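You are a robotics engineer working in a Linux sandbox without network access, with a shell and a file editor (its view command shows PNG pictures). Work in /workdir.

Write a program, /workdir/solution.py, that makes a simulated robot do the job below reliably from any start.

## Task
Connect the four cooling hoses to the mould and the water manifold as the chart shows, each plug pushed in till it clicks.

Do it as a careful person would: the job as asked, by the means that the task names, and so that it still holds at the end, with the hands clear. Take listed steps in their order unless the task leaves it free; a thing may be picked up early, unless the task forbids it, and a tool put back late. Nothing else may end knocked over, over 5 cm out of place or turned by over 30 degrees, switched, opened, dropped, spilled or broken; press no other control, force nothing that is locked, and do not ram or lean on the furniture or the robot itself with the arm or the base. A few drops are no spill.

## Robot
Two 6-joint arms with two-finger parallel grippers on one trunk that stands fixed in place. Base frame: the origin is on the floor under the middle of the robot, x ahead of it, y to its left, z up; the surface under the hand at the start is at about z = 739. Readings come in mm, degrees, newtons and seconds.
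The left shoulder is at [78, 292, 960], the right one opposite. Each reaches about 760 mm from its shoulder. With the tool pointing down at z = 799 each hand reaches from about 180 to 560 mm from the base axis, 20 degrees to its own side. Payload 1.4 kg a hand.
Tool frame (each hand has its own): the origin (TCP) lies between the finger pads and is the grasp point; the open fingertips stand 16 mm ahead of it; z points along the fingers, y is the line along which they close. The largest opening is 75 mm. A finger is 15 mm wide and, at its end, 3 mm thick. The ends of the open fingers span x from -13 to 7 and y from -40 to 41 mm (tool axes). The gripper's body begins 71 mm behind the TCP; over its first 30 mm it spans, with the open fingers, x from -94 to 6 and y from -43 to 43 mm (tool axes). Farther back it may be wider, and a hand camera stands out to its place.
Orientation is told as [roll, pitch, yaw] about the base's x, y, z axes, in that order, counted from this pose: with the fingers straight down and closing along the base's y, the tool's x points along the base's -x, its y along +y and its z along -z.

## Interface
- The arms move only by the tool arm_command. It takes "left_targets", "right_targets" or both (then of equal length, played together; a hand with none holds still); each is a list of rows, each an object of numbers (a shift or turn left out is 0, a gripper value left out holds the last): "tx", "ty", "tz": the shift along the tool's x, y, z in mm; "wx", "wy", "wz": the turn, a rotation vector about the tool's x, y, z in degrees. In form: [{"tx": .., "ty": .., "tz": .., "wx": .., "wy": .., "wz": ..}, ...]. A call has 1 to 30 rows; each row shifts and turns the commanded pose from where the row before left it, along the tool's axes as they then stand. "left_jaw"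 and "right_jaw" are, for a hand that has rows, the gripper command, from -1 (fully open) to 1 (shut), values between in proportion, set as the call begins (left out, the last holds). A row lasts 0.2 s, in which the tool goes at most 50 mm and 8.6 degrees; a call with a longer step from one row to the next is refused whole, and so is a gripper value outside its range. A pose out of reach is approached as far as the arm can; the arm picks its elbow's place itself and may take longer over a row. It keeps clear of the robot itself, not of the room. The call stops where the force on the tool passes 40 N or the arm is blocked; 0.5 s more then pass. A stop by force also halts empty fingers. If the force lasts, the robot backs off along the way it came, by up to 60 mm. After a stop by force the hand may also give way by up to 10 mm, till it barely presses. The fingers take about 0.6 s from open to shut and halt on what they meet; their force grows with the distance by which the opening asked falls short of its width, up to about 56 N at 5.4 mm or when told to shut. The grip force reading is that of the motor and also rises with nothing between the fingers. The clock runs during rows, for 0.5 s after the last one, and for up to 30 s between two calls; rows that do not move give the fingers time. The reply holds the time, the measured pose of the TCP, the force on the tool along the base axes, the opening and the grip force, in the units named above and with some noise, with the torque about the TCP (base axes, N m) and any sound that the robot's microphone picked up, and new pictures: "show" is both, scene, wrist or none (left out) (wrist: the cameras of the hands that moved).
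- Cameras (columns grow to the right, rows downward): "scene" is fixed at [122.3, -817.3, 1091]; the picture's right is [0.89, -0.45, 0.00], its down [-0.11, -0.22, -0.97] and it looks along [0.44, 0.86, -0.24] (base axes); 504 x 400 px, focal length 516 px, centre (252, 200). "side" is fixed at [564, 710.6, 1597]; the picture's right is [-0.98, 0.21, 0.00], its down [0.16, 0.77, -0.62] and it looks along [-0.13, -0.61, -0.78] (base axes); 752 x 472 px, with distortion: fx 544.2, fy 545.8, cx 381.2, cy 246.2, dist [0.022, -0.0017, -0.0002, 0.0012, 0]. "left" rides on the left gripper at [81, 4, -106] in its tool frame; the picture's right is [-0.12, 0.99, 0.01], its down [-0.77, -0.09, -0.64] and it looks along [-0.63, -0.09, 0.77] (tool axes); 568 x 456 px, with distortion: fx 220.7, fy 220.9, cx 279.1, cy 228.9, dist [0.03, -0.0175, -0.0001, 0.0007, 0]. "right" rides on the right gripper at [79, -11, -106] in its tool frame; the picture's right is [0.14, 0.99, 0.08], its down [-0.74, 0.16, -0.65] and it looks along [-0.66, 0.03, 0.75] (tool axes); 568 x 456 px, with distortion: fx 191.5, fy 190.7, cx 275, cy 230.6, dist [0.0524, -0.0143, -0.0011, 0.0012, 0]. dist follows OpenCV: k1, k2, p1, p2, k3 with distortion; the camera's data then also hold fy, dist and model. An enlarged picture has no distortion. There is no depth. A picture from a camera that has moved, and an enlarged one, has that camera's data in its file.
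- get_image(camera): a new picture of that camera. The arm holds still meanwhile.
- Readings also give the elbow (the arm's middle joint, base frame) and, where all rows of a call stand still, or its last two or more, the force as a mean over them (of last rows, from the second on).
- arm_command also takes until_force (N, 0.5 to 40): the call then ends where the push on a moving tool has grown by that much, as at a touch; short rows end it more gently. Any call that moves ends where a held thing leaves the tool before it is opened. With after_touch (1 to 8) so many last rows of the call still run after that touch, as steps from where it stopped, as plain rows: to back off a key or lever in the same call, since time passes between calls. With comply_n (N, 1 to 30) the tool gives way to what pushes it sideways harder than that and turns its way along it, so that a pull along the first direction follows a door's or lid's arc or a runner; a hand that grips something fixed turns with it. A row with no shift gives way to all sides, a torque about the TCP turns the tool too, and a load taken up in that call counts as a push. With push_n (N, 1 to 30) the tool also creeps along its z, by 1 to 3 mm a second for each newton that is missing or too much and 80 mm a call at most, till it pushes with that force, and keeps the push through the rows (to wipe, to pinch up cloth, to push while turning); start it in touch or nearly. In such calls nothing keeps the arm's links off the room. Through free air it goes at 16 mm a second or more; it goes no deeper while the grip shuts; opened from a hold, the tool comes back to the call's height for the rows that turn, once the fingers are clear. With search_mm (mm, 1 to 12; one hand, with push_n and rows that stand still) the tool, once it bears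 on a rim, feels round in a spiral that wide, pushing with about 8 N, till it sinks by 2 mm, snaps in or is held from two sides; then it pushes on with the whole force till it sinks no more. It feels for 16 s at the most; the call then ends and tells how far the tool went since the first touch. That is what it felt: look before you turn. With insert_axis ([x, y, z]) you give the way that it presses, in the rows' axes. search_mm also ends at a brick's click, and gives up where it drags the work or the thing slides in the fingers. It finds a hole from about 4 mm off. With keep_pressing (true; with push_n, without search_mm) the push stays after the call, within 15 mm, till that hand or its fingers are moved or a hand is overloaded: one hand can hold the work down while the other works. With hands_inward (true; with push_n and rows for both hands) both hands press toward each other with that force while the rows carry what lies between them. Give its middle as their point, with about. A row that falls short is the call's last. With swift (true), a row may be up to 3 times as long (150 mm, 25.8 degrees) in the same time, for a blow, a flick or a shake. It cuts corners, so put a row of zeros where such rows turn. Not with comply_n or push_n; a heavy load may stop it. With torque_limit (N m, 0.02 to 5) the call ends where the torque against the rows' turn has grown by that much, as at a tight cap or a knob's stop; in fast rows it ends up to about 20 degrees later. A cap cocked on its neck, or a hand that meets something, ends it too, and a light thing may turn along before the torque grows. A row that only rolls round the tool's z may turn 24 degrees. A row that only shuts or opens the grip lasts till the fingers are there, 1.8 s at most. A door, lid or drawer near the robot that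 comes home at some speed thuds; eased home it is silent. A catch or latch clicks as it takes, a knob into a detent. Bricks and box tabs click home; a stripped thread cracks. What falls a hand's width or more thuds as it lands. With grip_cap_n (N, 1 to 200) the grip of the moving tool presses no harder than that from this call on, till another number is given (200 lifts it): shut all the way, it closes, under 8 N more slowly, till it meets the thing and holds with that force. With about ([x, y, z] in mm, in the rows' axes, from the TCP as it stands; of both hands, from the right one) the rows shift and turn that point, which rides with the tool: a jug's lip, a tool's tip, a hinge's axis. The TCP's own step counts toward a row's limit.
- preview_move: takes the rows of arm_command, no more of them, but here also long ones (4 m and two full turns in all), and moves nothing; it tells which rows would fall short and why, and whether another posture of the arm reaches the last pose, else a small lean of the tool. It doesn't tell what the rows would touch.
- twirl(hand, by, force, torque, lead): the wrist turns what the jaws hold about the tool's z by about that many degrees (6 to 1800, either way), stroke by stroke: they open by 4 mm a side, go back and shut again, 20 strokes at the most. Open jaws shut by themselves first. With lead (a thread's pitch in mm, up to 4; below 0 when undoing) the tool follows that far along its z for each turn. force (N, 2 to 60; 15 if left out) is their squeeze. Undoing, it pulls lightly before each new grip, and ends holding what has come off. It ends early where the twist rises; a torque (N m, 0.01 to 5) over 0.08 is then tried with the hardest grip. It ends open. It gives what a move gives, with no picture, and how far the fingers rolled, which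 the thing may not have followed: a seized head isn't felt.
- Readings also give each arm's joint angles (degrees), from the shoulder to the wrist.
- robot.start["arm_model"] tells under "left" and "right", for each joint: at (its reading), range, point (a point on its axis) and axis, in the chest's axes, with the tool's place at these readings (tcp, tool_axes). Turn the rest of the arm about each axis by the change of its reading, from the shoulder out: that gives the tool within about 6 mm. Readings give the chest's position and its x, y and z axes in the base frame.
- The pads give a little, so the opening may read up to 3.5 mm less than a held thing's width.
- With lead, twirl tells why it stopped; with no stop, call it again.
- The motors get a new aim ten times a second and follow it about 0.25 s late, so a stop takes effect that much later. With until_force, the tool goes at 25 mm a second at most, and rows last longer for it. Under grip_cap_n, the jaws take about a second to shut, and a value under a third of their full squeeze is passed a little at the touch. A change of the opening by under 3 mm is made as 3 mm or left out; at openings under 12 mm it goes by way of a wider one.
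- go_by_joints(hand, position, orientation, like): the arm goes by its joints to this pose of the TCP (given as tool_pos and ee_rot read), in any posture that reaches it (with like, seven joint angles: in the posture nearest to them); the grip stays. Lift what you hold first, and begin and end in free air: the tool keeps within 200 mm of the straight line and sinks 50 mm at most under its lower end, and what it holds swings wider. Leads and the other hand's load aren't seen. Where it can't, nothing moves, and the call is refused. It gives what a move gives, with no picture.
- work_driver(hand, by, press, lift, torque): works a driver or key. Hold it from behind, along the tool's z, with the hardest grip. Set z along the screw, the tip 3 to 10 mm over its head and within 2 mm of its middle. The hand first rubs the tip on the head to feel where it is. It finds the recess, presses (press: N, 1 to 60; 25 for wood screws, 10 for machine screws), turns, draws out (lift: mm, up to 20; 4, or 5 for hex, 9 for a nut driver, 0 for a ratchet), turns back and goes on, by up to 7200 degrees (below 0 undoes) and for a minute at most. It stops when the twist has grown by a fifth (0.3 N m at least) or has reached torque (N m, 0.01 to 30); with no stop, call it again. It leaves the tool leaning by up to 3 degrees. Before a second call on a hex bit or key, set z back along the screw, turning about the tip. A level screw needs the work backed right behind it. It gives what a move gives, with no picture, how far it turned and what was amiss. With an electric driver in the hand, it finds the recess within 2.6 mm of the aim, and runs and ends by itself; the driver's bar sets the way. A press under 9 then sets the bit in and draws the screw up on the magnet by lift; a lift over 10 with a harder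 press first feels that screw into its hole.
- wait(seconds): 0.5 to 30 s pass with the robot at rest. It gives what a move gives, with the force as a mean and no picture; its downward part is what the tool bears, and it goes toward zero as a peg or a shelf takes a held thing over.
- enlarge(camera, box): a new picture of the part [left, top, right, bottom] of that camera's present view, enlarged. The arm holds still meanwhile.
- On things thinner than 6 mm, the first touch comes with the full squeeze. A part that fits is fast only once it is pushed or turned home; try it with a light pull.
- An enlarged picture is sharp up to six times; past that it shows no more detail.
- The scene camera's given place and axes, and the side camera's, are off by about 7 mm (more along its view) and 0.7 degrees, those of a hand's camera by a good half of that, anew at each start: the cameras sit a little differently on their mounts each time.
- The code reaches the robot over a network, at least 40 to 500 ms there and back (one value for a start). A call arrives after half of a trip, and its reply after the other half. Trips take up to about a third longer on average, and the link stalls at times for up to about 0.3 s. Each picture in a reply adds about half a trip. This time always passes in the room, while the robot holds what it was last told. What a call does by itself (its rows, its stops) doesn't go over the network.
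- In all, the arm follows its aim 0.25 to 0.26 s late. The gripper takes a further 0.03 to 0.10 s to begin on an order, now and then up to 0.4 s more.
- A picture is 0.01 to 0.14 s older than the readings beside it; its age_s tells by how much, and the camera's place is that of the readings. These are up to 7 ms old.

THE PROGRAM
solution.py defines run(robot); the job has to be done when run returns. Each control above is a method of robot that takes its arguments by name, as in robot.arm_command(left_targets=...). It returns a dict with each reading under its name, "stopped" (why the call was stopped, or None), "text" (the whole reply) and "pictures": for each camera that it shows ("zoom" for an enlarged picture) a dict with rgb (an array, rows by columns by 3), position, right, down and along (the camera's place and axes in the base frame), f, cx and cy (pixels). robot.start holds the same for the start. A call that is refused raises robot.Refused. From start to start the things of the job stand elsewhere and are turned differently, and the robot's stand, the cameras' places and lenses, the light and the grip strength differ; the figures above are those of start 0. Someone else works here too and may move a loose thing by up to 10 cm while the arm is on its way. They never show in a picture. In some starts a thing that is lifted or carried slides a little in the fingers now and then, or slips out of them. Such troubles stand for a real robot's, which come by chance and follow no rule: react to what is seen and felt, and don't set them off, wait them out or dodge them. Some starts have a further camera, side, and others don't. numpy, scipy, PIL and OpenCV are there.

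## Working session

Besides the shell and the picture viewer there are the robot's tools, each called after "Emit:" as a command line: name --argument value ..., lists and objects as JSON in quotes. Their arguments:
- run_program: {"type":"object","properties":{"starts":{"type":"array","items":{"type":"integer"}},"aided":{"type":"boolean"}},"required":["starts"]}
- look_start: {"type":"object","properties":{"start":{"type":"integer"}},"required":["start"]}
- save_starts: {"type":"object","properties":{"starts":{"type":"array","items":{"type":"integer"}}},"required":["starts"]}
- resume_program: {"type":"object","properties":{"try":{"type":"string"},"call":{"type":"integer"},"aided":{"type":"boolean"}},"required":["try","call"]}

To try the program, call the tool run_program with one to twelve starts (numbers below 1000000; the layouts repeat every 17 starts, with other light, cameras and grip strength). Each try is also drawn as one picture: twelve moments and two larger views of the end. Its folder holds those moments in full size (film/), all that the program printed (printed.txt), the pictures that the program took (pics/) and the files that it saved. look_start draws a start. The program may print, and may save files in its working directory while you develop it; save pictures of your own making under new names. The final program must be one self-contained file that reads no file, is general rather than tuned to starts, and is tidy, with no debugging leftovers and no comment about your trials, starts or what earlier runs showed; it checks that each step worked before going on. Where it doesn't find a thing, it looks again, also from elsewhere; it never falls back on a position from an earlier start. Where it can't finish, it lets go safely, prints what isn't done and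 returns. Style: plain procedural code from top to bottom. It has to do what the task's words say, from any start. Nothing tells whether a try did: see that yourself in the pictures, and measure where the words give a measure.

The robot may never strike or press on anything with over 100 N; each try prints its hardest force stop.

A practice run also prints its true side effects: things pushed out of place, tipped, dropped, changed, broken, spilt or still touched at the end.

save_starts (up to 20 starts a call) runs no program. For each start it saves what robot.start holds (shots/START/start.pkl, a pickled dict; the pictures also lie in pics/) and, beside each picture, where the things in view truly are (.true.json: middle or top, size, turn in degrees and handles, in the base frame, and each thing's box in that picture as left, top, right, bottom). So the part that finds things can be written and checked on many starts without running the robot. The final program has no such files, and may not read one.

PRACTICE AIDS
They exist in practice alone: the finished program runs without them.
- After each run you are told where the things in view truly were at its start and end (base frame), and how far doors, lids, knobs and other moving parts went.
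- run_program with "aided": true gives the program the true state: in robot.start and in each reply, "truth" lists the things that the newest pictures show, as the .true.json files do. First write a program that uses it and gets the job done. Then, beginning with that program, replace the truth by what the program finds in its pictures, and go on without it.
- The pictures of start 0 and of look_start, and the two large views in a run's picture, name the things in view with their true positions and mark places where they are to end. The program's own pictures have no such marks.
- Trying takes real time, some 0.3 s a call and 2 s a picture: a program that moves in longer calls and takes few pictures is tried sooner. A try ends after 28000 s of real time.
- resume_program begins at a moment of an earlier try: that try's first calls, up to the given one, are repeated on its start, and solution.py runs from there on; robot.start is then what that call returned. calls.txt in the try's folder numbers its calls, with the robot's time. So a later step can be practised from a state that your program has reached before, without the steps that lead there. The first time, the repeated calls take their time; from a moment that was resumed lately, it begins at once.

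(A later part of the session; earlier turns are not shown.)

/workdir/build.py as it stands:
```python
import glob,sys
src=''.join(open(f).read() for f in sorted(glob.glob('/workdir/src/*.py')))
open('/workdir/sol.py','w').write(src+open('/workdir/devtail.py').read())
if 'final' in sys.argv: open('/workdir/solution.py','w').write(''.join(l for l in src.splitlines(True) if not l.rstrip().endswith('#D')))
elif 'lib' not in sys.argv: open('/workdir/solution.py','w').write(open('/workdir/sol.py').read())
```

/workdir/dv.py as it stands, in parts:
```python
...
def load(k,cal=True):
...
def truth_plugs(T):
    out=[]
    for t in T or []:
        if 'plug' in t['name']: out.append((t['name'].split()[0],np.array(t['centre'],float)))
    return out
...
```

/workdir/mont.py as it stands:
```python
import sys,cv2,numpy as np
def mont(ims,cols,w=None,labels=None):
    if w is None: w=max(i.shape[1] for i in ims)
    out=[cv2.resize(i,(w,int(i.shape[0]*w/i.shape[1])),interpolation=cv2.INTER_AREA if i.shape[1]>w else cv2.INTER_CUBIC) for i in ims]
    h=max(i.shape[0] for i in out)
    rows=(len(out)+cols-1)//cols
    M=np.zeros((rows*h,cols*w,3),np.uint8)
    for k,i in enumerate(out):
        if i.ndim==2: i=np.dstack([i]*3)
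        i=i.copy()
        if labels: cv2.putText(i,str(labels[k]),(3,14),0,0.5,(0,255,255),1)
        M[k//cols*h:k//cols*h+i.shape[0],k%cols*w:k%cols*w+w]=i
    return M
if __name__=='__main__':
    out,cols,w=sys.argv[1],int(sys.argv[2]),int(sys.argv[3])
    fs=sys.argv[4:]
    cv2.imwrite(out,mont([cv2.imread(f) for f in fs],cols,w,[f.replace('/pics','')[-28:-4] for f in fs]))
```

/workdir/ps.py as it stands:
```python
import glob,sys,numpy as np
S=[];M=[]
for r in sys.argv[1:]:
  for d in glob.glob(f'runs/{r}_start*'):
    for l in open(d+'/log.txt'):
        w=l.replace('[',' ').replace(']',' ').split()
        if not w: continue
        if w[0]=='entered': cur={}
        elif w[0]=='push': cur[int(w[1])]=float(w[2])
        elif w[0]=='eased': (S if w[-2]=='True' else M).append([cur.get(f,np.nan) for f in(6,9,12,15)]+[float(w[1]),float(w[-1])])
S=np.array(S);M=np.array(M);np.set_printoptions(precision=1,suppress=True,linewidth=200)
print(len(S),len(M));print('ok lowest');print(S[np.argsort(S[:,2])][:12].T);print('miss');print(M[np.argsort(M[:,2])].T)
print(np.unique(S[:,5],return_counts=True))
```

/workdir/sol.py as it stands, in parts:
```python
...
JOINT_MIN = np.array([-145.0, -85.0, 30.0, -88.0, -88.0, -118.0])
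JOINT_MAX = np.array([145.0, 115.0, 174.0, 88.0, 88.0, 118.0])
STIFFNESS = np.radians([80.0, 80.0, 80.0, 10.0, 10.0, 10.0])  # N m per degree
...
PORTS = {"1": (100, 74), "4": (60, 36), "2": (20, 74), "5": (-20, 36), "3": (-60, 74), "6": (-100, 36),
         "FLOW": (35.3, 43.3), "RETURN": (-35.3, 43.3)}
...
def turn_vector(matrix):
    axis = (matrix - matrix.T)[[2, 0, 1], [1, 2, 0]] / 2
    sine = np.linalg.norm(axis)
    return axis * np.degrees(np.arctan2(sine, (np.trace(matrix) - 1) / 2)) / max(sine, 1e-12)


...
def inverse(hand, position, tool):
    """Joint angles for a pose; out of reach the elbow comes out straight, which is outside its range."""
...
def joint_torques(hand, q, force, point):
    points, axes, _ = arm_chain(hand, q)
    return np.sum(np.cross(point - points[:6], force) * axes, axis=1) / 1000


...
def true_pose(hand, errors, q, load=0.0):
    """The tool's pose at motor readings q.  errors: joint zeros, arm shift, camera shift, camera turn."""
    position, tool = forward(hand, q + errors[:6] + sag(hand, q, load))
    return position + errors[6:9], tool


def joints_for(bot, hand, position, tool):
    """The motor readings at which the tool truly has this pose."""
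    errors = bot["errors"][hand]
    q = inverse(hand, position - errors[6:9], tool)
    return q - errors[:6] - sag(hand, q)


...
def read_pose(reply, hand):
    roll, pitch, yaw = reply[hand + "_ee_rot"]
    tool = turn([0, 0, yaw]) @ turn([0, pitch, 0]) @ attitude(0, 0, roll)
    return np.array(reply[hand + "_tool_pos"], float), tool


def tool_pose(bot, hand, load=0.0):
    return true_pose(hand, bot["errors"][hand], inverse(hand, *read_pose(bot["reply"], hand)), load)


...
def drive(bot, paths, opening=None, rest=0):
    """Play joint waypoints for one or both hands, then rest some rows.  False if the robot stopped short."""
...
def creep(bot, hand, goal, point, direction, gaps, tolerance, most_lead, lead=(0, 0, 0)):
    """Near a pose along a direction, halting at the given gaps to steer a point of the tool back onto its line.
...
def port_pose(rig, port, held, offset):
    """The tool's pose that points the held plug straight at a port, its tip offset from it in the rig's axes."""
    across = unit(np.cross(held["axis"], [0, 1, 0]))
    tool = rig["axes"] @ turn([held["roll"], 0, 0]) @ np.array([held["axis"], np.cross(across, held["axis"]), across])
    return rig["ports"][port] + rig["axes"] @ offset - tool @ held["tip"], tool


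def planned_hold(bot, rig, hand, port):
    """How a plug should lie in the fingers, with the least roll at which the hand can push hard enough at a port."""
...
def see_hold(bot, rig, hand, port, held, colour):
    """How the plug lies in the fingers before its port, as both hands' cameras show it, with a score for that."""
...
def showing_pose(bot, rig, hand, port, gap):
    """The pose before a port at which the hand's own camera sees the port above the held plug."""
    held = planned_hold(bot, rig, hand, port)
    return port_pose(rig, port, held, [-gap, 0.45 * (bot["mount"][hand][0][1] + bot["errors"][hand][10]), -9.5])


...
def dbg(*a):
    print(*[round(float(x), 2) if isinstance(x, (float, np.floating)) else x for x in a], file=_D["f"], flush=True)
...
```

```bash
cd /workdir && . ./seg.sh; W=190; seg 021.6 144; echo; seg 021.9 91 | tail -32; cat seg.sh; ls runs/021_start6 | head -20
```

```text
SURVEY 144 call 497 4 [(b -129 -315 9 -100 98) (r -138 156 9 71 95) (r -73 -378 9 -74 93) (b -101 256 9 77 92)]
options [(7 FLOW r True -315) (19 FLOW r False -315) (43 RETURN r True -378) (54 RETURN r False -378) (86 4 r True 156) (87 4 l True 156)]
 above 148 [(([-131.6 -342.3 9.1]) [(0.99)])]
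 behind 149 [-131.6 -341.8 9.3] -1.48 0.99 0.73 [0 35.0 0 44.0 7 22]
 shut 150 [-2.6 2. -1.5] [-2.7 2. -1.1] 17.1
 hold 151 0.7 [43. 0.3 -9.9] [ 0.3 -3. ]
 fits 16.54 16.54
 entered (np.float64(0.0) 0.5) [ 2. -1.1 0.3] [ -2.3 6.4 -10. ]
 !! t 833.0 call 538 [stopped in row 3 (right hand): the arm was blocked; the commanded pose is now the measured one]
 eased [10.9 -1.7 3. ] False 24
 held back [-46.1 0.4 -25.7]
 !! t 844.2 call 543 [stopped in row 3 (right hand): the force on the tool passed its limit at 40 N (the readings are from after the stop); the commanded pose is now the measured one]
STEP - FLOW right ready False

SURVEY 91 call 277 4 [(b -186 -380 9 -115 98) (b -167 167 10 111 95) (r -105 -320 9 -101 94) (r -12 223 9 85 85)]
options [(8 5 r True -63) (26 1 l False 167) (28 1 r False 167) (43 5 l True -63) (53 FLOW r False -380) (74 FLOW l False -380)]
 hose 95 28 (([-187.3 -58. 22. ]) 20 15 160)
 astride 97 [-1.2 1.3 -1.2]
 gripped 6.3
 aim [109.2 32. ]
 air 98 (([-185.1 130.6 142.8]) ([-1.8 -2.4 -2.1]) ([ -3.7 -11.1]) [(0.80) (0.85)])
 shut 100 [ 0.8 -0. -0.2] [ 1.1 -0.5 -0.1] 17.5
 shut 101 [-0.8 -0.6 0.1] [-0.5 -0.6 0.1] 17.2
 hold 102 0.53 [43.5 0.6 -5.1] [1. 3.7]
 fits 2.14 2.14
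 entered (np.float64(-0.0) 0.5) [2.1 0.9 0.8] [ 6.3 -5.4 -1.9]
 !! t 546.0 call 343 [stopped in row 3 (right hand): the force on the tool passed its limit at 40 N (the readings are from after the stop); the commanded pose is now the measured one]
 eased [10.8 1. 1.9] False 24
 held back [-44.4 -3.7 -20.9]
 !! t 554.7 call 347 [stopped in row 5 (right hand): the force on the tool passed its limit at 40 N (the readings are from after the stop); the commanded pose is now the measured one]
STEP - 5 right fetch False
 seated 3 [(0.76 -0.6) (0.78 -1.8)]
seg () { awk -v n="$2" '$1=="SURVEY"{p=($2==n)} p' runs/${1/./_start}/log.txt | tr -d "'," | grep -vE "${3:-creep|push|  port|heard: snap.$}" | sed 's/np.float32//g;s/array//g;s/hand: //;s/  */ /g;s/\(\.[0-9][0-9]\)[0-9]*/\1/g' | cut -c1-${W:-230}; }
calls.txt
film
film.png
log.pkl
log.txt
pics
printed.txt
s01_after_1.jpg
s02_after_2.jpg
s03_after_6.jpg
s04_show_6.jpg
s05_after_6.jpg
s06_offered.jpg
s07_show_2.jpg
s08_after_2.jpg
s09_after_3.jpg
s10_show_3.jpg
s11_after_3.jpg
s12_offered.jpg
s13_show_5.jpg
```

```bash
cd /workdir && . ./seg.sh; W=190; seg 021.6 144 "creep|  port" | tail -19; echo; seg 021.9 91 "creep|  port" | tail -20; cat devtail.py; python3 ps.py 021
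```

```text
 above 148 [(([-131.6 -342.3 9.1]) [(0.99)])]
 behind 149 [-131.6 -341.8 9.3] -1.48 0.99 0.73 [0 35.0 0 44.0 7 22]
 shut 150 [-2.6 2. -1.5] [-2.7 2. -1.1] 17.1
 hold 151 0.7 [43. 0.3 -9.9] [ 0.3 -3. ]
 fits 16.54 16.54
 entered (np.float64(0.0) 0.5) [ 2. -1.1 0.3] [ -2.3 6.4 -10. ]
 push 3 [ 3. -1.9 -0.1] 5.33
 push 6 [ 3. -0.7 0.2] 5.87
 push 9 [ 5.6 -1.2 0.1] 9.08
 push 12 [ 6.3 -2.2 0. ] 14.42
 push 15 [ 7. -2.6 -0.3] 16.26
 push 18 [ 7.6 -2.5 -0.4] 22.27
 push 21 [ 7.9 -2.6 -0.1] 22.61
 !! t 833.0 call 538 [stopped in row 3 (right hand): the arm was blocked; the commanded pose is now the measured one]
 push 24 [ 2.6 -1.5 -3.8] 1.77
 eased [10.9 -1.7 3. ] False 24
 held back [-46.1 0.4 -25.7]
 !! t 844.2 call 543 [stopped in row 3 (right hand): the force on the tool passed its limit at 40 N (the readings are from after the stop); the commanded pose is now the measured one]
STEP - FLOW right ready False

 air 98 (([-185.1 130.6 142.8]) ([-1.8 -2.4 -2.1]) ([ -3.7 -11.1]) [(0.80) (0.85)])
 shut 100 [ 0.8 -0. -0.2] [ 1.1 -0.5 -0.1] 17.5
 shut 101 [-0.8 -0.6 0.1] [-0.5 -0.6 0.1] 17.2
 hold 102 0.53 [43.5 0.6 -5.1] [1. 3.7]
 fits 2.14 2.14
 entered (np.float64(-0.0) 0.5) [2.1 0.9 0.8] [ 6.3 -5.4 -1.9]
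 push 3 [3. 1.6 1. ] 4.2
 push 6 [4.3 1.2 0.6] 4.47
 push 9 [ 7.7 0.6 -0.2] 11.63
 push 12 [ 8.2 0.2 -0.6] 13.73
 push 15 [ 8.7 -0.3 -0.6] 16.44
 push 18 [ 9.8 -0.9 -1. ] 20.61
 push 21 [11.2 -1.3 -1.5] 25.46
 !! t 546.0 call 343 [stopped in row 3 (right hand): the force on the tool passed its limit at 40 N (the readings are from after the stop); the commanded pose is now the measured one]
 push 24 [ 2.6 1.5 -3.3] 4.6
 eased [10.8 1. 1.9] False 24
 held back [-44.4 -3.7 -20.9]
 !! t 554.7 call 347 [stopped in row 5 (right hand): the force on the tool passed its limit at 40 N (the readings are from after the stop); the commanded pose is now the measured one]
STEP - 5 right fetch False
 seated 3 [(0.76 -0.6) (0.78 -1.8)]


import pickle as _pk, time as _tm, traceback as _tb
np.set_printoptions(precision=1, suppress=True, linewidth=220)
_D = {"views": [], "trace": [], "f": None, "t0": _tm.time(), "truth": None, "notes": {}}
_LIMIT, _SETBACKS = 1900, 9
def dbg(*a):
    print(*[round(float(x), 2) if isinstance(x, (float, np.floating)) else x for x in a], file=_D["f"], flush=True)
def note(k, v): _D["notes"][k] = v
def trace(bot, paths):
    o = bot["reply"]
    extra = [l for l in o["text"].split("\n") if not l.startswith(("left_", "right_", "chest", "time_s", "left joints", "right joints", "stops so", "hardest press"))]
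    _D["trace"].append(({h: bot["command"][h] for h in paths}, {k: v for k, v in o.items() if k not in ("pictures", "truth")}))
    if extra: dbg("   !! t", o["time_s"], "call", _D["calls"], extra)
def keep(bot, view):
    view["n"] = len(_D["views"]); view["truth"] = _D["truth"]; view["t"] = bot["reply"]["time_s"]; view["call"] = _D["calls"]
    _D["views"].append({k: v for k, v in view.items() if k != "rgb"})
def snap(bot, label):
    p = bot["robot"].get_image(camera="scene")["pictures"]["scene"]
    _D["snaps"] = _D.get("snaps", 0) + 1
    cv2.imwrite("s%02d_%s.jpg" % (_D["snaps"], label.replace(" ", "_")), np.asarray(p["rgb"], np.uint8)[..., ::-1])
class _Spy:
    def __init__(s, r): s.r = r; s.start = r.start; s.Refused = r.Refused; _D["calls"] = 0
    def __getattr__(s, n):
        def f(**k):
            _D["calls"] += 1
            o = getattr(s.r, n)(**k); _D["truth"] = o.get("truth")
            return o
        return f
_run = run
def run(robot):
    _D["f"] = open("log.txt", "w")
    try: _run(_Spy(robot))
    except Exception:
        dbg(_tb.format_exc()); print("CRASH")
    finally:
        dbg("real time", _tm.time() - _D["t0"], "cpu", _tm.process_time(), "calls", _D["calls"])
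        _pk.dump({"views": _D["views"], "trace": _D["trace"], "start": _D.get("start", robot.start), "notes": _D["notes"]}, open("log.pkl", "wb"))
94 7
ok lowest
[[ 2.4  2.7  1.7  2.6  2.5  3.5  2.3  2.9  2.4  2.9  2.4  3.4]
 [ 4.2  2.8  2.4  5.2  4.6  5.4  3.2  4.6  3.7  5.5  4.8  4. ]
 [ 5.6  5.7  5.7  5.7  5.8  6.   6.1  6.1  6.1  6.1  6.2  6.2]
 [ 6.9  6.9  6.5  6.5  6.3  6.3  6.5  7.1  6.9  6.9  6.5  7. ]
 [11.7 12.3 11.8 11.3 11.9 10.7 11.7 12.3 11.8 12.4 11.9 11.4]
 [21.  21.  18.  21.  21.  18.  21.  21.  18.  24.  21.  21. ]]
miss
[[ 0.6  0.8  1.3  1.3  0.9  3.   4.3]
 [ 1.   1.1  1.4  1.6  1.6  5.6  7.7]
 [ 1.1  1.3  1.6  1.8  2.3  6.3  8.2]
 [ nan  nan  nan  nan  nan  7.   8.7]
 [-0.3  1.2  1.1  1.1  1.  10.9 10.8]
 [12.  12.  12.  12.  12.  24.  24. ]]
(array([18., 21., 24., 30.]), array([25, 59,  9,  1]))
```

```bash
cd /workdir && cat tr.py; python3 - <<'E'
import pickle, numpy as np
np.set_printoptions(precision=1,suppress=True,linewidth=200)
for run,t0,t1 in (("021_start6",828,848),("021_start9",540,560)):
    L=pickle.load(open(f"runs/{run}/log.pkl","rb"))
    for cmd,o in L["trace"]:
        if t0<o["time_s"]<t1 and "right" in cmd:
            print(o["time_s"], np.array(cmd["right"][0]), o["right_tool_pos"], o["right_ee_rot"], o["right_contact_force"], o["right_width"], [l[:60] for l in o["text"].split("\n") if not l.startswith(("left_","right_","chest","time_s"))])
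    rig=L["notes"]["rig"]
    last={}
    for v in L["views"][-30:]:
        for t in v["truth"] or []:
            pass
    print(L["views"][-1]["truth"][:2])
E
```

```text
from dv import *
bot,V,L=load(sys.argv[1].replace('.','_start'));rig=L['notes']['rig'];h=sys.argv[2]
for c,o in L['trace']:
    if float(sys.argv[3])<=o['time_s']<=float(sys.argv[4]) and h in c:
        bot['reply']=o;p,R=tool_pose(bot,h);pc,Rc=true_pose(h,bot['errors'][h],inverse(h,*c[h]))
        print(o['time_s'],inverse(h,*read_pose(o,h)).round(),in_rig(rig,p),'cmd',in_rig(rig,pc),o[h+'_contact_force'],o[h+'_width'],o[h+'_finger_force'])
829.1 [ 543.1 -315.2  888.3] [452.5, -321.1, 804.0] [-7.3, -44.0, -4.5] [-15.8, 0.6, 3.8] 17.1 ["right joints allow a turn about the tool's z of: [110.0, -30", 'stops so far: 1']
830.3 [ 558.6 -316.2  911.9] [454.0, -321.3, 804.7] [-7.7, -44.2, -4.0] [-22.1, 1.5, 2.3] 17.1 ["right joints allow a turn about the tool's z of: [110.0, -40", 'stops so far: 1']
831.6 [ 572.2 -317.3  936.5] [455.3, -321.7, 805.8] [-7.4, -44.3, -4.0] [-21.9, 1.5, -5.4] 17.1 ["right joints allow a turn about the tool's z of: [110.0, -50", 'stops so far: 1']
833.0 [ 583.5 -318.3  962. ] [451.7, -320.1, 803.9] [-7.1, -42.4, -4.2] [-0.9, 0.8, 1.3] 17.1 ["right joints allow a turn about the tool's z of: [120.0, -20", 'stops so far: 2', 'stopped in row 3 (right hand): the arm was blocked; the comm']
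835.2 [ 419.3 -309.2  791.3] [449.7, -316.1, 802.8] [-4.8, -48.1, -6.1] [13.3, -1.0, -9.6] 17.1 ["right joints allow a turn about the tool's z of: [110.0, -50", 'stops so far: 2']
836.4 [ 401.1 -322.1  789.9] [447.9, -321.3, 804.7] [-2.3, -47.9, -6.5] [22.2, 1.1, -18.4] 17.1 ["right joints allow a turn about the tool's z of: [120.0, -12", 'stops so far: 2']
843.1 [ 447.5 -321.7  829.6] [449.5, -321.8, 807.1] [-2.3, -47.5, -6.2] [20.3, -0.8, -26.6] 17.1 ["right joints allow a turn about the tool's z of: [120.0, -12", 'stops so far: 2']
844.2 [ 350.1 -425.   801.9] [447.8, -319.9, 805.1] [-2.0, -49.7, -6.3] [-0.8, 0.6, -0.4] 17.1 ["right joints allow a turn about the tool's z of: [110.0, -12", 'stops so far: 3, the hardest at 40 N', 'stopped in row 3 (right hand): the force on the tool passed ']
845.6 [ 447.7 -319.8  805. ] [447.6, -320.2, 806.4] [-1.9, -49.7, -6.3] [-0.4, -0.2, -1.0] 26.1 ["right joints allow a turn about the tool's z of: [110.0, -12", 'stops so far: 3, the hardest at 40 N']
847.0 [ 435.6 -319.   832.7] [436.6, -320.0, 834.9] [-1.9, -49.8, -6.4] [2.6, 1.0, -0.9] 26.1 ["right joints allow a turn about the tool's z of: [120.0, -12", 'stops so far: 3, the hardest at 40 N']
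[{'name': 'blue hose', 'centre': [368.0, -137.0, 778.0], 'corners': [[440.0, -317.0, 788.0], [485.0, 25.0, 820.0], [404.0, 9.0, 803.0], [343.0, -267.0, 763.0]], 'top_z': 820.0}, {'name': 'blue hose plug', 'centre': [511.0, 22.0, 821.0], 'size': [19.0, 19.0, 57.0], 'yaw': -94.0, 'tilt': 91, 'foot_top_z': [808.0, 833.0]}]
540.9 [548.3 -11.  834.6] [468.1, -10.4, 785.0] [-2.5, -32.6, 1.1] [-13.4, -0.1, 3.0] 17.2 ["right joints allow a turn about the tool's z of: [80.0, -150"]
542.1 [566.8 -12.4 850.7] [469.5, -10.7, 785.6] [-2.5, -32.7, 0.9] [-16.4, 0.1, 1.2] 17.2 ["right joints allow a turn about the tool's z of: [80.0, -150"]
543.4 [584.4 -14.9 867.7] [471.5, -11.1, 785.9] [-2.7, -32.7, 0.8] [-20.6, -0.2, 0.5] 17.2 ["right joints allow a turn about the tool's z of: [80.0, -150"]
544.6 [601.4 -18.5 885.7] [473.8, -11.4, 786.0] [-2.6, -32.9, 0.6] [-25.4, -1.1, 1.4] 17.2 ["right joints allow a turn about the tool's z of: [80.0, -150"]
546.0 [617.7 -23.2 904.5] [466.6, -9.4, 786.1] [-2.6, -30.9, 1.6] [-4.2, -1.8, 0.5] 17.2 ["right joints allow a turn about the tool's z of: [80.0, -160", 'stops so far: 1, the hardest at 40 N', 'stopped in row 3 (right hand): the force on the tool passed ']
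548.3 [442.2 -16.  781.4] [463.7, -6.5, 782.9] [0.0, -36.2, -0.9] [6.0, 4.5, -2.8] 17.2 ["right joints allow a turn about the tool's z of: [80.0, -160", 'stops so far: 1, the hardest at 40 N']
549.6 [415.7 -13.7 772.8] [460.5, -5.3, 782.5] [2.6, -44.2, -4.3] [11.4, 2.7, -5.3] 17.2 ["right joints allow a turn about the tool's z of: [80.0, -60.", 'stops so far: 1, the hardest at 40 N']
554.7 [289.2  83.3 843.6] [460.1, -5.7, 785.2] [5.0, -45.0, -6.9] [-3.1, -1.8, 2.2] 17.2 ["right joints allow a turn about the tool's z of: [80.0, -160", 'stops so far: 2, the hardest at 40 N', 'stopped in row 5 (right hand): the force on the tool passed ']
556.3 [460.1  -5.7 785.2] [460.1, -6.2, 785.2] [5.0, -45.0, -6.9] [1.1, 0.5, 0.1] 26.4 ["right joints allow a turn about the tool's z of: [80.0, -160", 'stops so far: 2, the hardest at 40 N']
557.8 [448.6  -6.7 813. ] [448.6, -6.2, 812.0] [5.0, -44.9, -6.7] [0.8, 1.1, -0.5] 26.4 ["right joints allow a turn about the tool's z of: [80.0, -160", 'stops so far: 2, the hardest at 40 N']
559.6 [426.8  -9.4 916.2] [426.0, -9.6, 913.8] [4.7, -44.7, -6.5] [1.2, -0.6, -1.2] 26.4 ["right joints allow a turn about the tool's z of: [70.0, -160", 'stops so far: 2, the hardest at 40 N']
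[{'name': 'blue hose', 'centre': [358.0, -59.0, 776.0], 'corners': [[456.0, -228.0, 783.0], [451.0, 118.0, 814.0], [373.0, 92.0, 797.0], [351.0, -191.0, 763.0]], 'top_z': 814.0}, {'name': 'blue hose plug', 'centre': [478.0, 118.0, 815.0], 'size': [19.0, 19.0, 58.0], 'yaw': -86.0, 'tilt': 91, 'foot_top_z': [802.0, 827.0]}]
```

```bash
cd /workdir && cat dv.py | head -30; cat > bl.py <<'E'
from dv import *
import glob
rows=[]
for d in sorted(glob.glob('runs/0[12][0-9]_start*')):
    if d<'runs/014': continue
    try: L=pickle.load(open(d+'/log.pkl','rb'))
    except Exception: continue
    prev=None
    for c,o in L['trace']:
        for h in c:
            st=o['stopped']
            src=prev if st and prev else o
            p,R=read_pose(src,h)
            dq=inverse(h,*c[h])-inverse(h,p,R)
            dist=np.linalg.norm(c[h][0]-p); ang=np.linalg.norm(turn_vector(c[h][1]@R.T))
            if dist>120 and 15<o[h+'_width']<20: rows.append((dist,ang,d[5:],o['time_s'],h,dq,str(st)[:60],'snap' in o['text'],np.linalg.norm(o[h+'_contact_force']),inverse(h,*c[h])))
        prev=o
rows.sort(key=lambda r:-r[0])
for r in rows[:45]: print(round(r[0]),round(r[1]),*r[2:8],round(r[8]),r[9].round())
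E
python3 bl.py
```

```text
import sol,pickle,types,sys,time,os,cv2,numpy as np
from sol import *
from mont import mont
def up(v,im=None):
    im=v['rgb'][...,::-1] if im is None else im
    return np.ascontiguousarray(im[::-1,::-1])
sol._D['f']=sys.stdout
import glob
class Lazy(dict):
    def __missing__(s,k):
        if k!='rgb': raise KeyError(k)
        return np.ascontiguousarray(cv2.imread(s['file'])[...,::-1])
def load(k,cal=True):
    L=pickle.load(open(f'data/{k}.pkl' if isinstance(k,int) else f'runs/{k}/log.pkl','rb'))
    bot=wake(types.SimpleNamespace(start=L['start']))
    if 'errors' in L['notes']: bot['errors']=L['notes']['errors']
    elif cal and os.path.exists(f'data/e{k}.pkl'): bot['errors']=pickle.load(open(f'data/e{k}.pkl','rb'))
    V=[place_view(bot,Lazy(v)) for v in L['views']]
    if not isinstance(k,int):
        for v,f in zip(V,sorted(glob.glob(f'runs/{k}/pics/*_zoom.png'),key=lambda f:int(os.path.basename(f).split('_')[0]))): v['file']=f
    return bot,V,L
def truth_plugs(T):
    out=[]
    for t in T or []:
        if 'plug' in t['name']: out.append((t['name'].split()[0],np.array(t['centre'],float)))
    return out
def draw(v,p,size,im=None,crop=42,W=150):
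    c=project(v,middle_of(p));r=crop*v['f']/((middle_of(p)-v['eye'])@v['axes'][:,2]);z=W/2/r
    im=cv2.warpAffine(v['rgb'][...,::-1],np.float32([[z,0,W/2-z*c[0]],[0,z,W/2-z*c[1]]]),(W,W),flags=cv2.INTER_CUBIC)
    for u in project(v,outline(v,p['tip'],p['axis'],size)[0][0]): cv2.circle(im,tuple((((u-c)*z+W/2)*16).astype(int)),10,(255,0,255),-1,16,4)
333 111 014_start3 687.0 left [ 28.1 -57.4  85.3 -36.2 -33.9 -77. ] None False 2 [-33.   5. 106.  34. -18. -25.]
322 112 014_start3 690.9 left [ 22.9 -40.9  78.7 -45.1 -36.7 -82.5] None False 3 [-33.  27. 129. -11. -18. -25.]
322 112 014_start3 692.0 left [ 22.9 -40.9  78.7 -45.1 -36.7 -82.5] None False 2 [-33.  27. 129. -11. -18. -25.]
254 89 014_start3 370.6 left [ 26.5 -21.6  14.2  38.2  -3.3 -75.4] stopped in row 5 (left hand): the force on the tool passed i False 3 [ -17.   22.  107.   56.  -35. -106.]
228 46 020_start3 534.8 right [-10.7  -1.3  -5.2 -26.5  24.6  -0.3] stopped in row 2 (right hand): the force on the tool passed  False 3 [41. 62. 50. 11. 54. 48.]
223 43 020_start11 581.5 right [ -9.4  -1.7  -4.  -26.8  20.6  -0.8] stopped in row 3 (right hand): the arm was blocked; the comm False 4 [38. 70. 33. 14. 39. 45.]
216 40 020_start11 614.1 right [ -9.5   0.9 -12.1 -18.8  15.9   2.4] stopped in row 3 (right hand): the arm was blocked; the comm False 4 [40. 69. 32. 16. 40. 46.]
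210 39 020_start11 643.7 right [ -9.3   0.8 -10.5 -19.2  16.2   1.8] stopped in row 3 (right hand): the arm was blocked; the comm False 5 [40. 68. 38. 11. 41. 45.]
209 44 021_start6 666.6 right [ -5.9  -1.3  -8.7 -29.8  14.3  -1. ] stopped in row 3 (right hand): the arm was blocked; the comm True 2 [ 27.  33. 102. -30.  43.  30.]
209 44 018_start6 597.4 right [ -4.8  -1.4  -7.9 -30.7  15.2  -0.7] stopped in row 3 (right hand): the arm was blocked; the comm False 3 [28. 37. 87. -7. 37. 31.]
208 40 021_start2 1269.6 left [  2.1  -1.2  -8.9 -29.3  -5.9   0.7] stopped in row 3 (left hand): the arm was blocked; the comma True 1 [-10.  22. 121. -40. -15. -17.]
208 40 020_start1 1124.7 left [  2.9  -4.7  -9.9 -24.2  -4.5  -1.2] stopped in row 3 (left hand): the arm was blocked; the comma False 3 [-20.  25. 135. -77. -25.  -9.]
207 42 020_start3 533.8 right [ -9.7  -1.3  -4.4 -24.2  22.3  -0.1] None False 33 [42. 62. 51. 13. 52. 48.]
204 39 020_start1 1065.0 left [  2.   -1.9  -8.7 -28.1  -4.8  -0.4] stopped in row 3 (left hand): the arm was blocked; the comma False 2 [-19.  24. 118. -41. -20. -12.]
202 124 021_start9 554.7 right [  10.    -6.5  -11.7   39.9  -58.6 -101.9] stopped in row 5 (right hand): the force on the tool passed  False 4 [ 53.  35.  91.  40. -30. -65.]
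202 39 021_start6 833.0 right [ -0.4  -0.3  -9.5 -28.7  -1.2   1.2] stopped in row 3 (right hand): the arm was blocked; the comm False 2 [  1.  19. 127. -49.  10.   5.]
202 39 018_start0 812.5 left [  0.7  -1.1  -7.9 -30.3  -2.6   0.2] stopped in row 3 (left hand): the arm was blocked; the comma True 1 [-11.  17. 118. -34.  -8.  -6.]
201 41 020_start1 187.6 left [  2.8  -1.5  -7.1 -31.1  -8.2   0.3] stopped in row 3 (left hand): the arm was blocked; the comma True 2 [-21.  25. 101. -16. -22. -17.]
201 35 020_start10 745.6 right [ -8.3  -1.2  -4.4 -23.6  13.6  -2.1] stopped in row 3 (right hand): the force on the tool passed  False 7 [39. 67. 45. -3. 29. 49.]
200 35 020_start11 887.6 right [ -3.2  -0.7 -12.4 -21.3   1.9   1.2] stopped in row 3 (right hand): the arm was blocked; the comm True 2 [ 21.  31. 107. -34.  21.  21.]
199 38 020_start11 579.7 right [ -8.3  -1.9  -2.6 -24.5  18.4  -0.6] None False 20 [39. 69. 34. 17. 37. 45.]
197 37 020_start1 1233.7 left [  1.5  -0.5  -9.6 -27.1  -2.   -0.5] stopped in row 3 (left hand): the arm was blocked; the comma True 1 [-13.  17. 119. -36. -13.  -7.]
197 38 021_start20 1025.7 left [  0.3  -1.4  -8.1 -28.2  -1.   -0.3] stopped in row 3 (left hand): the arm was blocked; the comma True 1 [-11.  16. 124. -43.  -8.  -6.]
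195 37 021_start2 1362.6 left [  1.2  -1.5  -8.8 -26.1  -2.8  -0.1] None True 25 [ -4.  13. 126. -37. -10. -12.]
194 43 014_start3 520.6 right [ -9.1  -4.3   6.8 -35.3  24.   -3. ] stopped in row 3 (right hand): the force on the tool passed  False 9 [42. 60. 58.  6. 52. 41.]
193 38 020_start8 274.3 left [  3.4  -2.3  -6.5 -27.6  -9.2  -0. ] None True 25 [-19.  39.  92. -23. -28. -25.]
192 35 020_start11 612.2 right [ -8.4   0.7 -10.8 -16.4  13.6   2.7] None False 26 [41. 69. 33. 18. 38. 46.]
191 36 020_start8 919.9 left [  0.5  -2.4  -7.6 -25.5  -2.2   0.4] None True 23 [ -2.  30. 112. -39.  -9.  -7.]
189 39 021_start6 665.1 right [ -5.3  -1.1  -7.8 -26.9  12.8  -0.8] None False 32 [ 28.  33. 103. -28.  42.  30.]
189 36 020_start9 765.2 right [  0.3  -2.5  -7.1 -26.2  -0.5  -0.1] None True 20 [  1.  24. 119. -35.   2.  -1.]
189 36 021_start9 920.9 right [  0.2  -1.4  -7.6 -26.9  -1.   -0. ] None True 20 [  1.  25. 118. -35.   2.  -1.]
188 38 021_start28 270.0 left [  4.3  -1.9  -6.2 -26.9 -10.8   0.1] None True 28 [-28.  39.  89. -17. -30. -28.]
188 36 020_start7 617.4 right [ -0.5  -2.   -7.2 -26.3   0.9  -0.9] None True 23 [  9.  26. 111. -35.   2.   1.]
188 37 020_start3 532.5 right [ -8.8  -1.1  -4.2 -21.5  20.3  -0.3] None False 29 [43. 62. 51. 16. 50. 48.]
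188 36 020_start1 1122.9 left [  2.6  -4.4  -8.9 -21.4  -4.   -1.2] None False 31 [-21.  25. 136. -74. -24.  -9.]
187 36 020_start1 1156.5 left [  2.   -3.5  -8.7 -23.2  -1.9  -1.8] None True 32 [-22.  24. 132. -68. -25. -10.]
187 36 021_start10 1017.5 left [  0.9  -1.5  -7.7 -26.2  -3.9   0.3] None True 22 [ -7.  30. 108. -31. -12. -10.]
187 36 021_start4 937.6 right [ -0.1  -2.3  -6.8 -26.9   0.4  -0.1] None True 17 [  0.  19. 125. -39.   4.   2.]
187 38 021_start9 546.0 right [ -5.8  -1.   -7.  -25.2  13.9  -0.2] stopped in row 3 (right hand): the force on the tool passed  False 5 [34. 46. 79. -3. 36. 34.]
187 39 018_start6 596.2 right [ -4.1  -1.2  -7.  -27.6  13.5  -0.5] None False 28 [28. 38. 88. -4. 35. 31.]
186 38 020_start5 139.3 left [  3.6  -1.9  -6.2 -27.7  -9.9   0.1] None True 21 [-30.  34.  93. -15. -29. -28.]
185 34 020_start11 641.8 right [ -8.2   0.5  -9.1 -16.9  14.1   2.2] None False 23 [41. 67. 39. 13. 38. 45.]
185 36 021_start6 921.8 right [  0.7  -1.8  -6.6 -27.5  -1.9  -0.1] None True 22 [-13.  19. 126. -41.  -3.  -6.]
185 36 021_start28 1098.3 left [  0.8  -2.   -6.6 -27.3  -1.2   0.3] None True 22 [ -5.  22. 110. -25.  -6.  -5.]
184 35 021_start12 954.1 right [ -0.5  -2.3  -6.7 -26.3   2.1  -0.4] None True 21 [  4.  22. 121. -40.   5.   6.]
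```

```bash
cd /workdir && cat > dp.py <<'E'
from dv import *
import glob
for d in sorted(glob.glob('runs/%s_start*'%sys.argv[1]),key=lambda d:int(d.split('start')[1])):
    L=pickle.load(open(d+'/log.pkl','rb'));rig=L['notes']['rig']
    out={}
    for v in L['views'][-26:]:
        for c,p in truth_plugs(v['truth']):
            for k,q in rig['ports'].items():
                e=(p-q)@rig['axes']
                if np.linalg.norm(e[1:])<9 and e[0]>-40: out[k]=(c[0],e[0])
    print(d[5:],round(rig['size'],2),' '.join('%s%s %.1f'%(k[0],*out[k]) for k in PORTS if k in out))
E
python3 dp.py 021; python3 dp.py 020;  . ./seg.sh; W=150; grep -n "blocked" runs/020_start11/log.txt | cut -c1-60; seg 020.11 $(awk '$1=="SURVEY"{n=$2} /blocked/{print n; exit}' runs/020_start11/log.txt) "creep|  port" | grep -vE "push (3|6|9) " | tail -50
```

```text
021_start0 1.05 1b -10.1 4r -8.7 2y -8.9 5g -7.7 3g -8.2 6y -6.9 Fb -5.2 Rr -3.6
021_start2 1.02 1b -8.9 4r -7.5 2y -8.2 5g -7.6 3g -7.2 6y -5.7 Fb -3.1 Rr -1.1
021_start4 0.99 
021_start5 0.98 1b -17.3 4r -17.6 2y -18.2 5g -17.9 3g -18.3 6y -18.2 Fb -19.1 Rr -20.8
021_start6 1.03 4r -7.2 2y -7.6 3g -7.1 Rr -2.9
021_start9 1.04 
021_start10 1.05 1b -9.5 4r -7.9 2y -10.2 3g -9.0 6y -7.7 Rr -5.5
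021_start12 1.02 1b -4.4 4r -4.0 2y -4.1 5g -3.2 3g -4.9 6y -2.9 Fb -3.7 Rr -2.7
021_start14 1.0 
021_start16 0.99 2y -12.2
021_start20 1.03 1b -1.2 4r -1.0 2y -1.6 5g -1.1 3g -2.2 6y -1.3 Fb -2.7 Rr -2.9
021_start28 1.01 
020_start1 1.02 1b -21.6
020_start2 1.02 2y -7.1 5g -7.1 3g -7.3 Fb -2.0
020_start3 1.03 1b -2.1 4r -0.6 2y -1.4 5g -1.5 3g -1.8 6y -1.6 Fb -3.1 Rr -3.1
020_start5 0.98 2y -18.5 5g -18.1 3g -18.8 6y -19.0 Fb -19.1
020_start7 0.97 
020_start8 0.98 1b -1.7 2y -2.3 5g -1.0 6y -1.6 Fb -3.1 Rr -4.9
020_start9 1.04 
020_start10 1.05 2y -9.8 5g -8.8 6y -7.5
020_start11 1.01 
020_start12 1.02 2y -4.2 3g -5.2 6y -3.2
020_start13 0.97 1b -5.1 4r -4.6 2y -5.0 5g -4.6 3g -6.2 6y -5.3 Fb -6.5 Rr -5.9
020_start15 1.04 1b -12.1 4r -10.4 2y -12.2 3g -11.9 6y -10.0 Fb -8.4 Rr -8.4
156:   !! t 581.5 call 340 ['stopped in row 3 (right hand): 
182:   !! t 614.1 call 366 ['stopped in row 3 (right hand): 
205:   !! t 643.7 call 389 ['stopped in row 3 (right hand): 
310:   !! t 887.6 call 545 ['heard: snap', 'stopped in row 3
 gripped 7.2
 air 98 (([-183.2 120.1 60.9]) ([-37. -8.5 -64.3]) ([ -7.7 -43.2]) [(0.93) (0.80)])
 air 100 (([-193.8 128. 116.6]) ([-1.1 -2.1 -1.6]) ([ -2. -19.2]) [(0.90) (0.91)])
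 air 102 (([-192.7 124.1 141.5]) ([-1.1 -1.7 7.9]) ([ -0.6 -10.5]) [(0.83) (0.76)])
 shut 104 [-0.1 1.1 -0.5] [0.5 1. 0.2] 16.8
 shut 105 [-1. 0.1 -2.1] [-1.2 -0.9 -0.8] 16.8
 hold 106 0.68 [ 40.2 0.3 -10.5] [0.5 0.9]
 fits 4.37 2.68
 entered (0 0.5) [ 2.4 -1.2 0.3] [ 11.9 -12.4 0.5]
 push 12 [ 3.3 -2.8 -2. ] 11.98
 push 15 [ 3.3 -4.1 -3. ] 19.98
 push 18 [ 4.2 -4.4 -2.8] 14.97
 push 21 [ 4.2 -5.3 -3.3] 20.26
 push 24 [ 4.6 -5.6 -2.5] 20.45
 !! t 581.5 call 340 [stopped in row 3 (right hand): the arm was blocked; the commanded pose is now the measured one]
 push 27 [-17.5 2.8 -0.1] 4.36
 eased [-7.1 0. 5. ] False 27
 hold 109 0.79 [ 40.1 0.3 -10.8] [0.5 0.7]
 fits 4.52 2.68
 entered (0 2) [2.8 0.7 1.9] [ 0. -1. 5.3]
 push 12 [ 3.5 -1.6 1.1] 16.48
 push 15 [ 4.1 -1.9 1.4] 15.54
 push 18 [ 4.2 -2.9 0.9] 20.13
 push 21 [ 4.7 -3.6 1.6] 18.86
 push 24 [ 4.9 -4.5 0.4] 26.09
 !! t 614.1 call 366 [stopped in row 3 (right hand): the arm was blocked; the commanded pose is now the measured one]
 push 27 [-13.8 2.9 0.3] 4.24
 eased [-3.8 0.2 5.8] False 27
 hold 112 0.81 [ 40.4 -0.3 -12. ] [-0.4 -1. ]
 fits 6.69 2.61
 entered (2 0) [3.3 2.8 0.2] [ 0. -2.1 -0.5]
 push 12 [ 3.7 0.9 -1.5] 15.82
 push 15 [ 3.9 -0.2 -1.6] 19.14
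 push 18 [ 4.6 -0.6 -1.6] 19.62
 push 21 [ 4.6 -1.5 -2.2] 26.2
 push 24 [ 5.5 -1.8 -1.1] 22.72
 !! t 643.7 call 389 [stopped in row 3 (right hand): the arm was blocked; the commanded pose is now the measured one]
 push 27 [-19.1 2.3 -7.5] 5.01
 eased [-9.1 -0.3 -2.2] False 27
 hold 115 0.72 [ 42. 0.2 -12.3] [ 0.2 -1.3]
 fits 9.07 2.61
 entered (-2 0) [ 7.7 -3.3 -0.9] [ 0. -0.1 -3.4]
 push 12 [13.5 -5.8 -1.6] 19.86
 push 15 [14.1 -6.7 -1.6] 19.77
 push 18 [14.8 -7. -1.3] 19.18
 push 21 [15.2 -7.8 -1.9] 25.69
 !! t 677.0 call 417 [heard: snap]
 push 24 [20.5 -8.3 1.6] 20.52
 eased [19.4 -3.5 2.3] True 24
STEP - 5 right fetch True
```

```bash
cd /workdir && cat > cf.py <<'E'
import re,glob,sys,pickle,numpy as np
for r in sys.argv[1:]:
  for d in sorted(glob.glob('runs/%s_start*'%r),key=lambda d:int(d.split('start')[1])):
    out=[];cur=[];d9=0
    for l in open(d+'/log.txt'):
        m=re.match(r'\s+push 15 \[\s*(\S+)',l)
        if m: d9=float(m[1])
        if 'entered' in l: d9=0
        if l.startswith('  eased'):
            w=l.split()
            if w[-2]=='True': cur.append(w[-1])
            elif d9>4.4: cur.append('x'+w[-1]+'(%.0f)'%d9)
        if l.startswith('STEP') and cur:
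            w=l.split(); out.append(w[2][0]+w[3][0]+':'+','.join(cur)); cur=[]
    L=pickle.load(open(d+'/log.pkl','rb'))
    ff=[np.median([o[h+'_finger_force'] for c,o in L['trace'] if 15<o[h+'_width']<19]) for h in ('left','right')]
    print(d[5:],np.round(ff),' '.join(out))
E
python3 cf.py 020 021; cat res.py; grep -n "" runs/021_start6/calls.txt | sed -n 516,545p | cut -c1-110
```

```text
020_start1 [60. 60.] 2l:24 6l:15 3r:21 5r:18 Fl:18 Rr:18 4l:x24(6),x30(5),27 1l:24
020_start2 [59. 59.] 2l:21 3r:21 5r:18 Fl:21
020_start3 [53. 53.] 2l:21 6l:21 3r:21 5r:27 Fl:18 Rl:18 4l:21 1l:18
020_start5 [55. 55.] 2l:24 6l:18 3r:18 5r:21 Fr:21
020_start7 [50. 50.] 2l:21 6l:18 3r:21 5r:21 Fr:21 Rr:21 4l:21 1l:21
020_start8 [60. 60.] 2l:18 6l:24 5l:18 3l:21 Fl:21 Rr:21 4l:21 1l:18
020_start9 [51. 51.] 2l:21 6l:21 Rr:21 4l:18
020_start10 [55. 55.] 2l:18 6l:21 5r:x24(10),18
020_start11 [59. 59.] 2l:21 6l:18 3r:21 5r:24 Fl:18 Rr:24 4l:21 1l:21
020_start12 [50. 50.] 2l:21 6l:21 3r:21
020_start13 [50. 50.] 2l:21 6l:21 3r:18 5r:18 Fl:18 Rr:21 4l:21 1l:21
020_start15 [53. 53.] 2l:18 6l:21 3l:21 5r:18 Fl:21 Rl:18 4l:21 1l:18
021_start0 [56. 56.] 2l:18 6l:18 3r:21 5r:21 Fl:21 Rr:21 4l:21 1l:21
021_start2 [59. 59.] 2l:21 6l:21 3r:18 5r:18 Fl:21 Rl:21 4l:24 1l:24
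021_start4 [55. 55.] 2l:18 6l:21 3r:18 5r:21 Fr:21 Rr:21 4l:24 1l:21
021_start5 [55. 55.] 2l:21 6l:21 3r:21 5r:21 Fr:21 Rr:18 4r:21 1l:21
021_start6 [50. 50.] 6r:18 2r:21 3r:21 5r:30 Fr:x24(7) Rr:21 4r:18 1r:18
021_start9 [51. 51.] 2l:21 6l:21 3r:18 5r:x24(9) Fr:18 Rr:21 4l:21 1r:21
021_start10 [55. 55.] 2l:21 6l:18 5l:21 3l:21 Fl:18 Rr:21 4l:21 1l:21
021_start12 [50. 50.] 2l:21 6l:18 3r:18 5r:21 Fr:21 Rr:21 4l:21 1l:21
021_start14 [58. 58.] 2l:18 6l:21 3r:18 5r:18 Fl:21 Rr:18 4l:21 1l:21
021_start16 [54. 54.] 2l:21 6l:21 3r:24 5r:24 Fr:21 4l:18 Rr:21 1l:21
021_start20 [53. 53.] 2l:21 6l:21 3r:21 5r:18 Fl:21 Rl:24 4l:21 1l:24
021_start28 [59. 59.] 2l:18 6l:24 5l:21 3l:21 Fl:24 Rr:18 4l:18 1l:21
# usage: python3 res.py 014_start0 "{'2':'yellow'}" body.py   -> solution.py that resumes with that try's calibration
import sys,pickle,base64,subprocess,numpy as np
subprocess.run(['python3','build.py'])
L=pickle.load(open(f'runs/{sys.argv[1]}/log.pkl','rb'))
st={k:v for k,v in L['start'].items() if k not in('pictures','truth')}
st['pictures']={h:dict({k:v for k,v in L['start']['pictures'][h].items() if k!='rgb'},shape=L['start']['pictures'][h]['rgb'].shape) for h in('left','right')}
blob=base64.b64encode(pickle.dumps((st,L['notes']['errors'],dict(L['notes']['rig'],seated={})))).decode()
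body=''.join('    '+l for l in open(sys.argv[3])) if len(sys.argv)>3 else '    connect_hoses(bot, rig, circuit)\n'
open('solution.py','a').write(f'''
import base64 as _b64, types as _ty
def _run(robot):
    st, errors, rig = _pk.loads(_b64.b64decode({blob!r}))
    for p in st["pictures"].values(): p["rgb"] = np.zeros(p["shape"], np.uint8)
    bot = wake(_ty.SimpleNamespace(start=st))
    bot.update(robot=robot, reply=robot.start, errors=errors)
    note("errors", errors); note("rig", rig); _D["start"] = st
    zero = [dict(tx=0.0)]
    bot["reply"] = robot.arm_command(left_targets=zero, right_targets=zero)
    for hand in HANDS: bot["command"][hand] = _CMD[hand]
    rig["seated"] = {sys.argv[2]}
    circuit = {{"green": ["5", "3"], "yellow": ["2", "6"], "red": ["4", "RETURN"], "blue": ["1", "FLOW"]}}
{body}
''')
# commanded poses at the call
import os
call=int(os.environ['CALL']); t=None
for l in open(f'runs/{sys.argv[1]}/calls.txt'):
    pass
lines=open(f'runs/{sys.argv[1]}/calls.txt').read().split('\n')
import re
n=sum(1 for l in lines if re.match(r'\s*(\d+)',l) and int(re.match(r'\s*(\d+)',l)[1])<=call and 'arm_command' in l)
cmd={}
for c,o in L['trace'][:n]: cmd.update(c)
print('time at that call',L['trace'][n-1][1]['time_s'])
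open('solution.py','a').write('_CMD = _pk.loads(_b64.b64decode(%r))\n'%base64.b64encode(pickle.dumps(cmd)).decode())
516:516 806.7 s arm_command
517:517 807.7 s arm_command
518:518 808.8 s arm_command
519:519 814.2 s arm_command
520:520 814.3 s enlarge
521:521 814.4 s enlarge
522:522 815.7 s arm_command
523:523 816.7 s arm_command
524:524 817.7 s arm_command
525:525 818.5 s arm_command
526:526 819.3 s arm_command
527:527 820.1 s arm_command
528:528 820.9 s arm_command
529:529 821.0 s enlarge
530:530 823.0 s arm_command
531:531 824.2 s arm_command
532:532 825.4 s arm_command
533:533 826.6 s arm_command
534:534 827.8 s arm_command
535:535 829.1 s arm_command
536:536 830.3 s arm_command
537:537 831.6 s arm_command
538:538 833.0 s arm_command
539:539 835.2 s arm_command
540:540 836.4 s arm_command
541:541 840.8 s arm_command
542:542 843.1 s arm_command
543:543 844.2 s arm_command
544:544 845.6 s arm_command
545:545 847.0 s arm_command
```

```bash
cd /workdir && grep -n "" runs/021_start6/calls.txt | sed -n 508,516p | cut -c1-110; cat > b1.py <<'E'
hand, port = "right", "FLOW"
held = see_hold(bot, rig, hand, port, planned_hold(bot, rig, hand, port), "blue")
pc, Rc = true_pose(hand, bot["errors"][hand], inverse(hand, *bot["command"][hand]))
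lead = pc - showing_pose(bot, rig, hand, port, 29)[0]
mouth, inward = port_pose(rig, port, held, [0, 6, 6]), rig["axes"][:, 0]
torques = joint_torques(hand, joints_for(bot, hand, *mouth), inward, rig["ports"][port] + rig["axes"] @ [0, 6, 6])
lead = creep(bot, hand, mouth, held["tip"], inward, (24, 19, 14.5, 11, 8, 5.5, 3.5), 0.8, 38, lead)
def press(depths, forces):
    path = [joints_for(bot, hand, mouth[0] + lead + depth * inward, mouth[1]) + force * torques / STIFFNESS
            for depth, force in np.broadcast(depths, forces)]
    ok = drive(bot, {hand: np.clip(path, JOINT_MIN, JOINT_MAX)})
    position, tool = tool_pose(bot, hand)
    dbg(np.ravel(forces), ok, (position + tool @ held["tip"] - rig["ports"][port]) @ rig["axes"], bot["reply"][hand + "_contact_force"], np.linalg.norm(bot["command"][hand][0] - bot["reply"][hand + "_tool_pos"]))
    return ok
press(np.arange(-1, 3), 0)
press(2, [3, 6, 9, 12, 15, 18])
for f in ([21, 25, 21, 18], [21, 25, 25, 21, 18], [21, 25, 25, 25, 25, 21, 18], [21, 25, 28, 28, 25, 21, 18], [21, 25] + [28] * 8 + [25, 21, 18], [21, 25, 28, 31, 31, 28, 25, 21, 18], [21, 25, 28, 31, 34, 34, 31, 28, 25, 21, 18]):
    if not press(2, f): break
E
CALL=519 python3 res.py 021_start6 "{'2':'yellow','6':'yellow','3':'green','5':'green'}" b1.py
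```

```text
508:508 795.9 s arm_command
509:509 796.0 s enlarge
510:510 798.1 s arm_command
511:511 799.7 s arm_command
512:512 803.9 s arm_command
513:513 804.9 s arm_command
514:514 805.0 s get_image
515:515 805.9 s arm_command
516:516 806.7 s arm_command
time at that call 814.2
```

Emit:
resume_program --try "021_start6" --call 519 --aided true

```text
start 6: the program ran to its end; ended at 828 s after 14 calls; force stops 0; side effects: cw blue b is still touched; picture: runs/022_start6/film.png
truly, at the start (base frame, mm): blue hose middle [349.0, -17.0, 747.0]; blue hose plug middle [359.0, 267.0, 752.0], turned 11.0 degrees; blue hose plug middle [303.0, -297.0, 752.0], turned -12.0 degrees; red hose middle [388.0, -174.0, 747.0]; red hose plug middle [406.0, 100.0, 752.0], turned -10.0 degrees; red hose plug middle [401.0, -448.0, 752.0], turned -179.0 degrees; yellow hose middle [486.0, 106.0, 748.0]; yellow hose plug middle [479.0, 251.0, 752.0], turned 19.0 degrees; yellow hose plug middle [464.0, -42.0, 752.0], turned 172.0 degrees; green hose middle [467.0, -405.0, 752.0]; green hose plug middle [458.0, -266.0, 752.0], turned -179.0 degrees; green hose plug middle [479.0, -533.0, 752.0], turned -36.0 degrees
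truly, at the end (base frame, mm): blue hose middle [358.0, -119.0, 758.0]; blue hose plug middle [434.0, 141.0, 752.0], turned -24.0 degrees; blue hose plug middle [447.0, -314.0, 786.0], turned 78.0 degrees; red hose middle [361.0, -181.0, 747.0]; red hose plug middle [395.0, 89.0, 752.0], turned -16.0 degrees; red hose plug middle [396.0, -448.0, 752.0], turned -163.0 degrees; yellow hose middle [418.0, -111.0, 782.0]; yellow hose plug middle [486.0, -182.0, 781.0], turned 70.0 degrees; yellow hose plug middle [501.0, -60.0, 820.0], turned -127.0 degrees; green hose middle [416.0, -119.0, 792.0]; green hose plug middle [491.0, -142.0, 820.0], turned 80.0 degrees; green hose plug middle [496.0, -100.0, 783.0], turned -96.0 degrees; cooling chart middle [755.0, -346.0, 866.0], turned -94.0 degrees
```

```bash
cd /workdir && grep -v creep runs/022_start6/log.txt | cut -c1-200
```

```text
  port 0 0.92 [-0.  -2.   1.4]
  port 1 0.91 [0.  1.4 0.8]
  hold 0 0.7 [ 42.9   0.3 -10. ] [ 0.3 -2.9]
[0] True [-0.6  4.9  4. ] [-1.8, -0.4, -0.2] 9.19
[ 3  6  9 12 15 18] True [4.7 3.2 8.4] [-18.1, 1.5, 4.0] 148.35
[21 25 21 18] True [4.7 3.2 8.6] [-17.4, 3.0, 1.8] 148.15
   !! t 828.2 call 14 ['stopped in row 4 (right hand): the arm was blocked; the commanded pose is now the measured one']
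[21 25 25 21 18] False [-15.8   2.5  -6. ] [-1.1, 0.3, 0.1] 0.0
real time 647.75 cpu 0.88 calls 14
```

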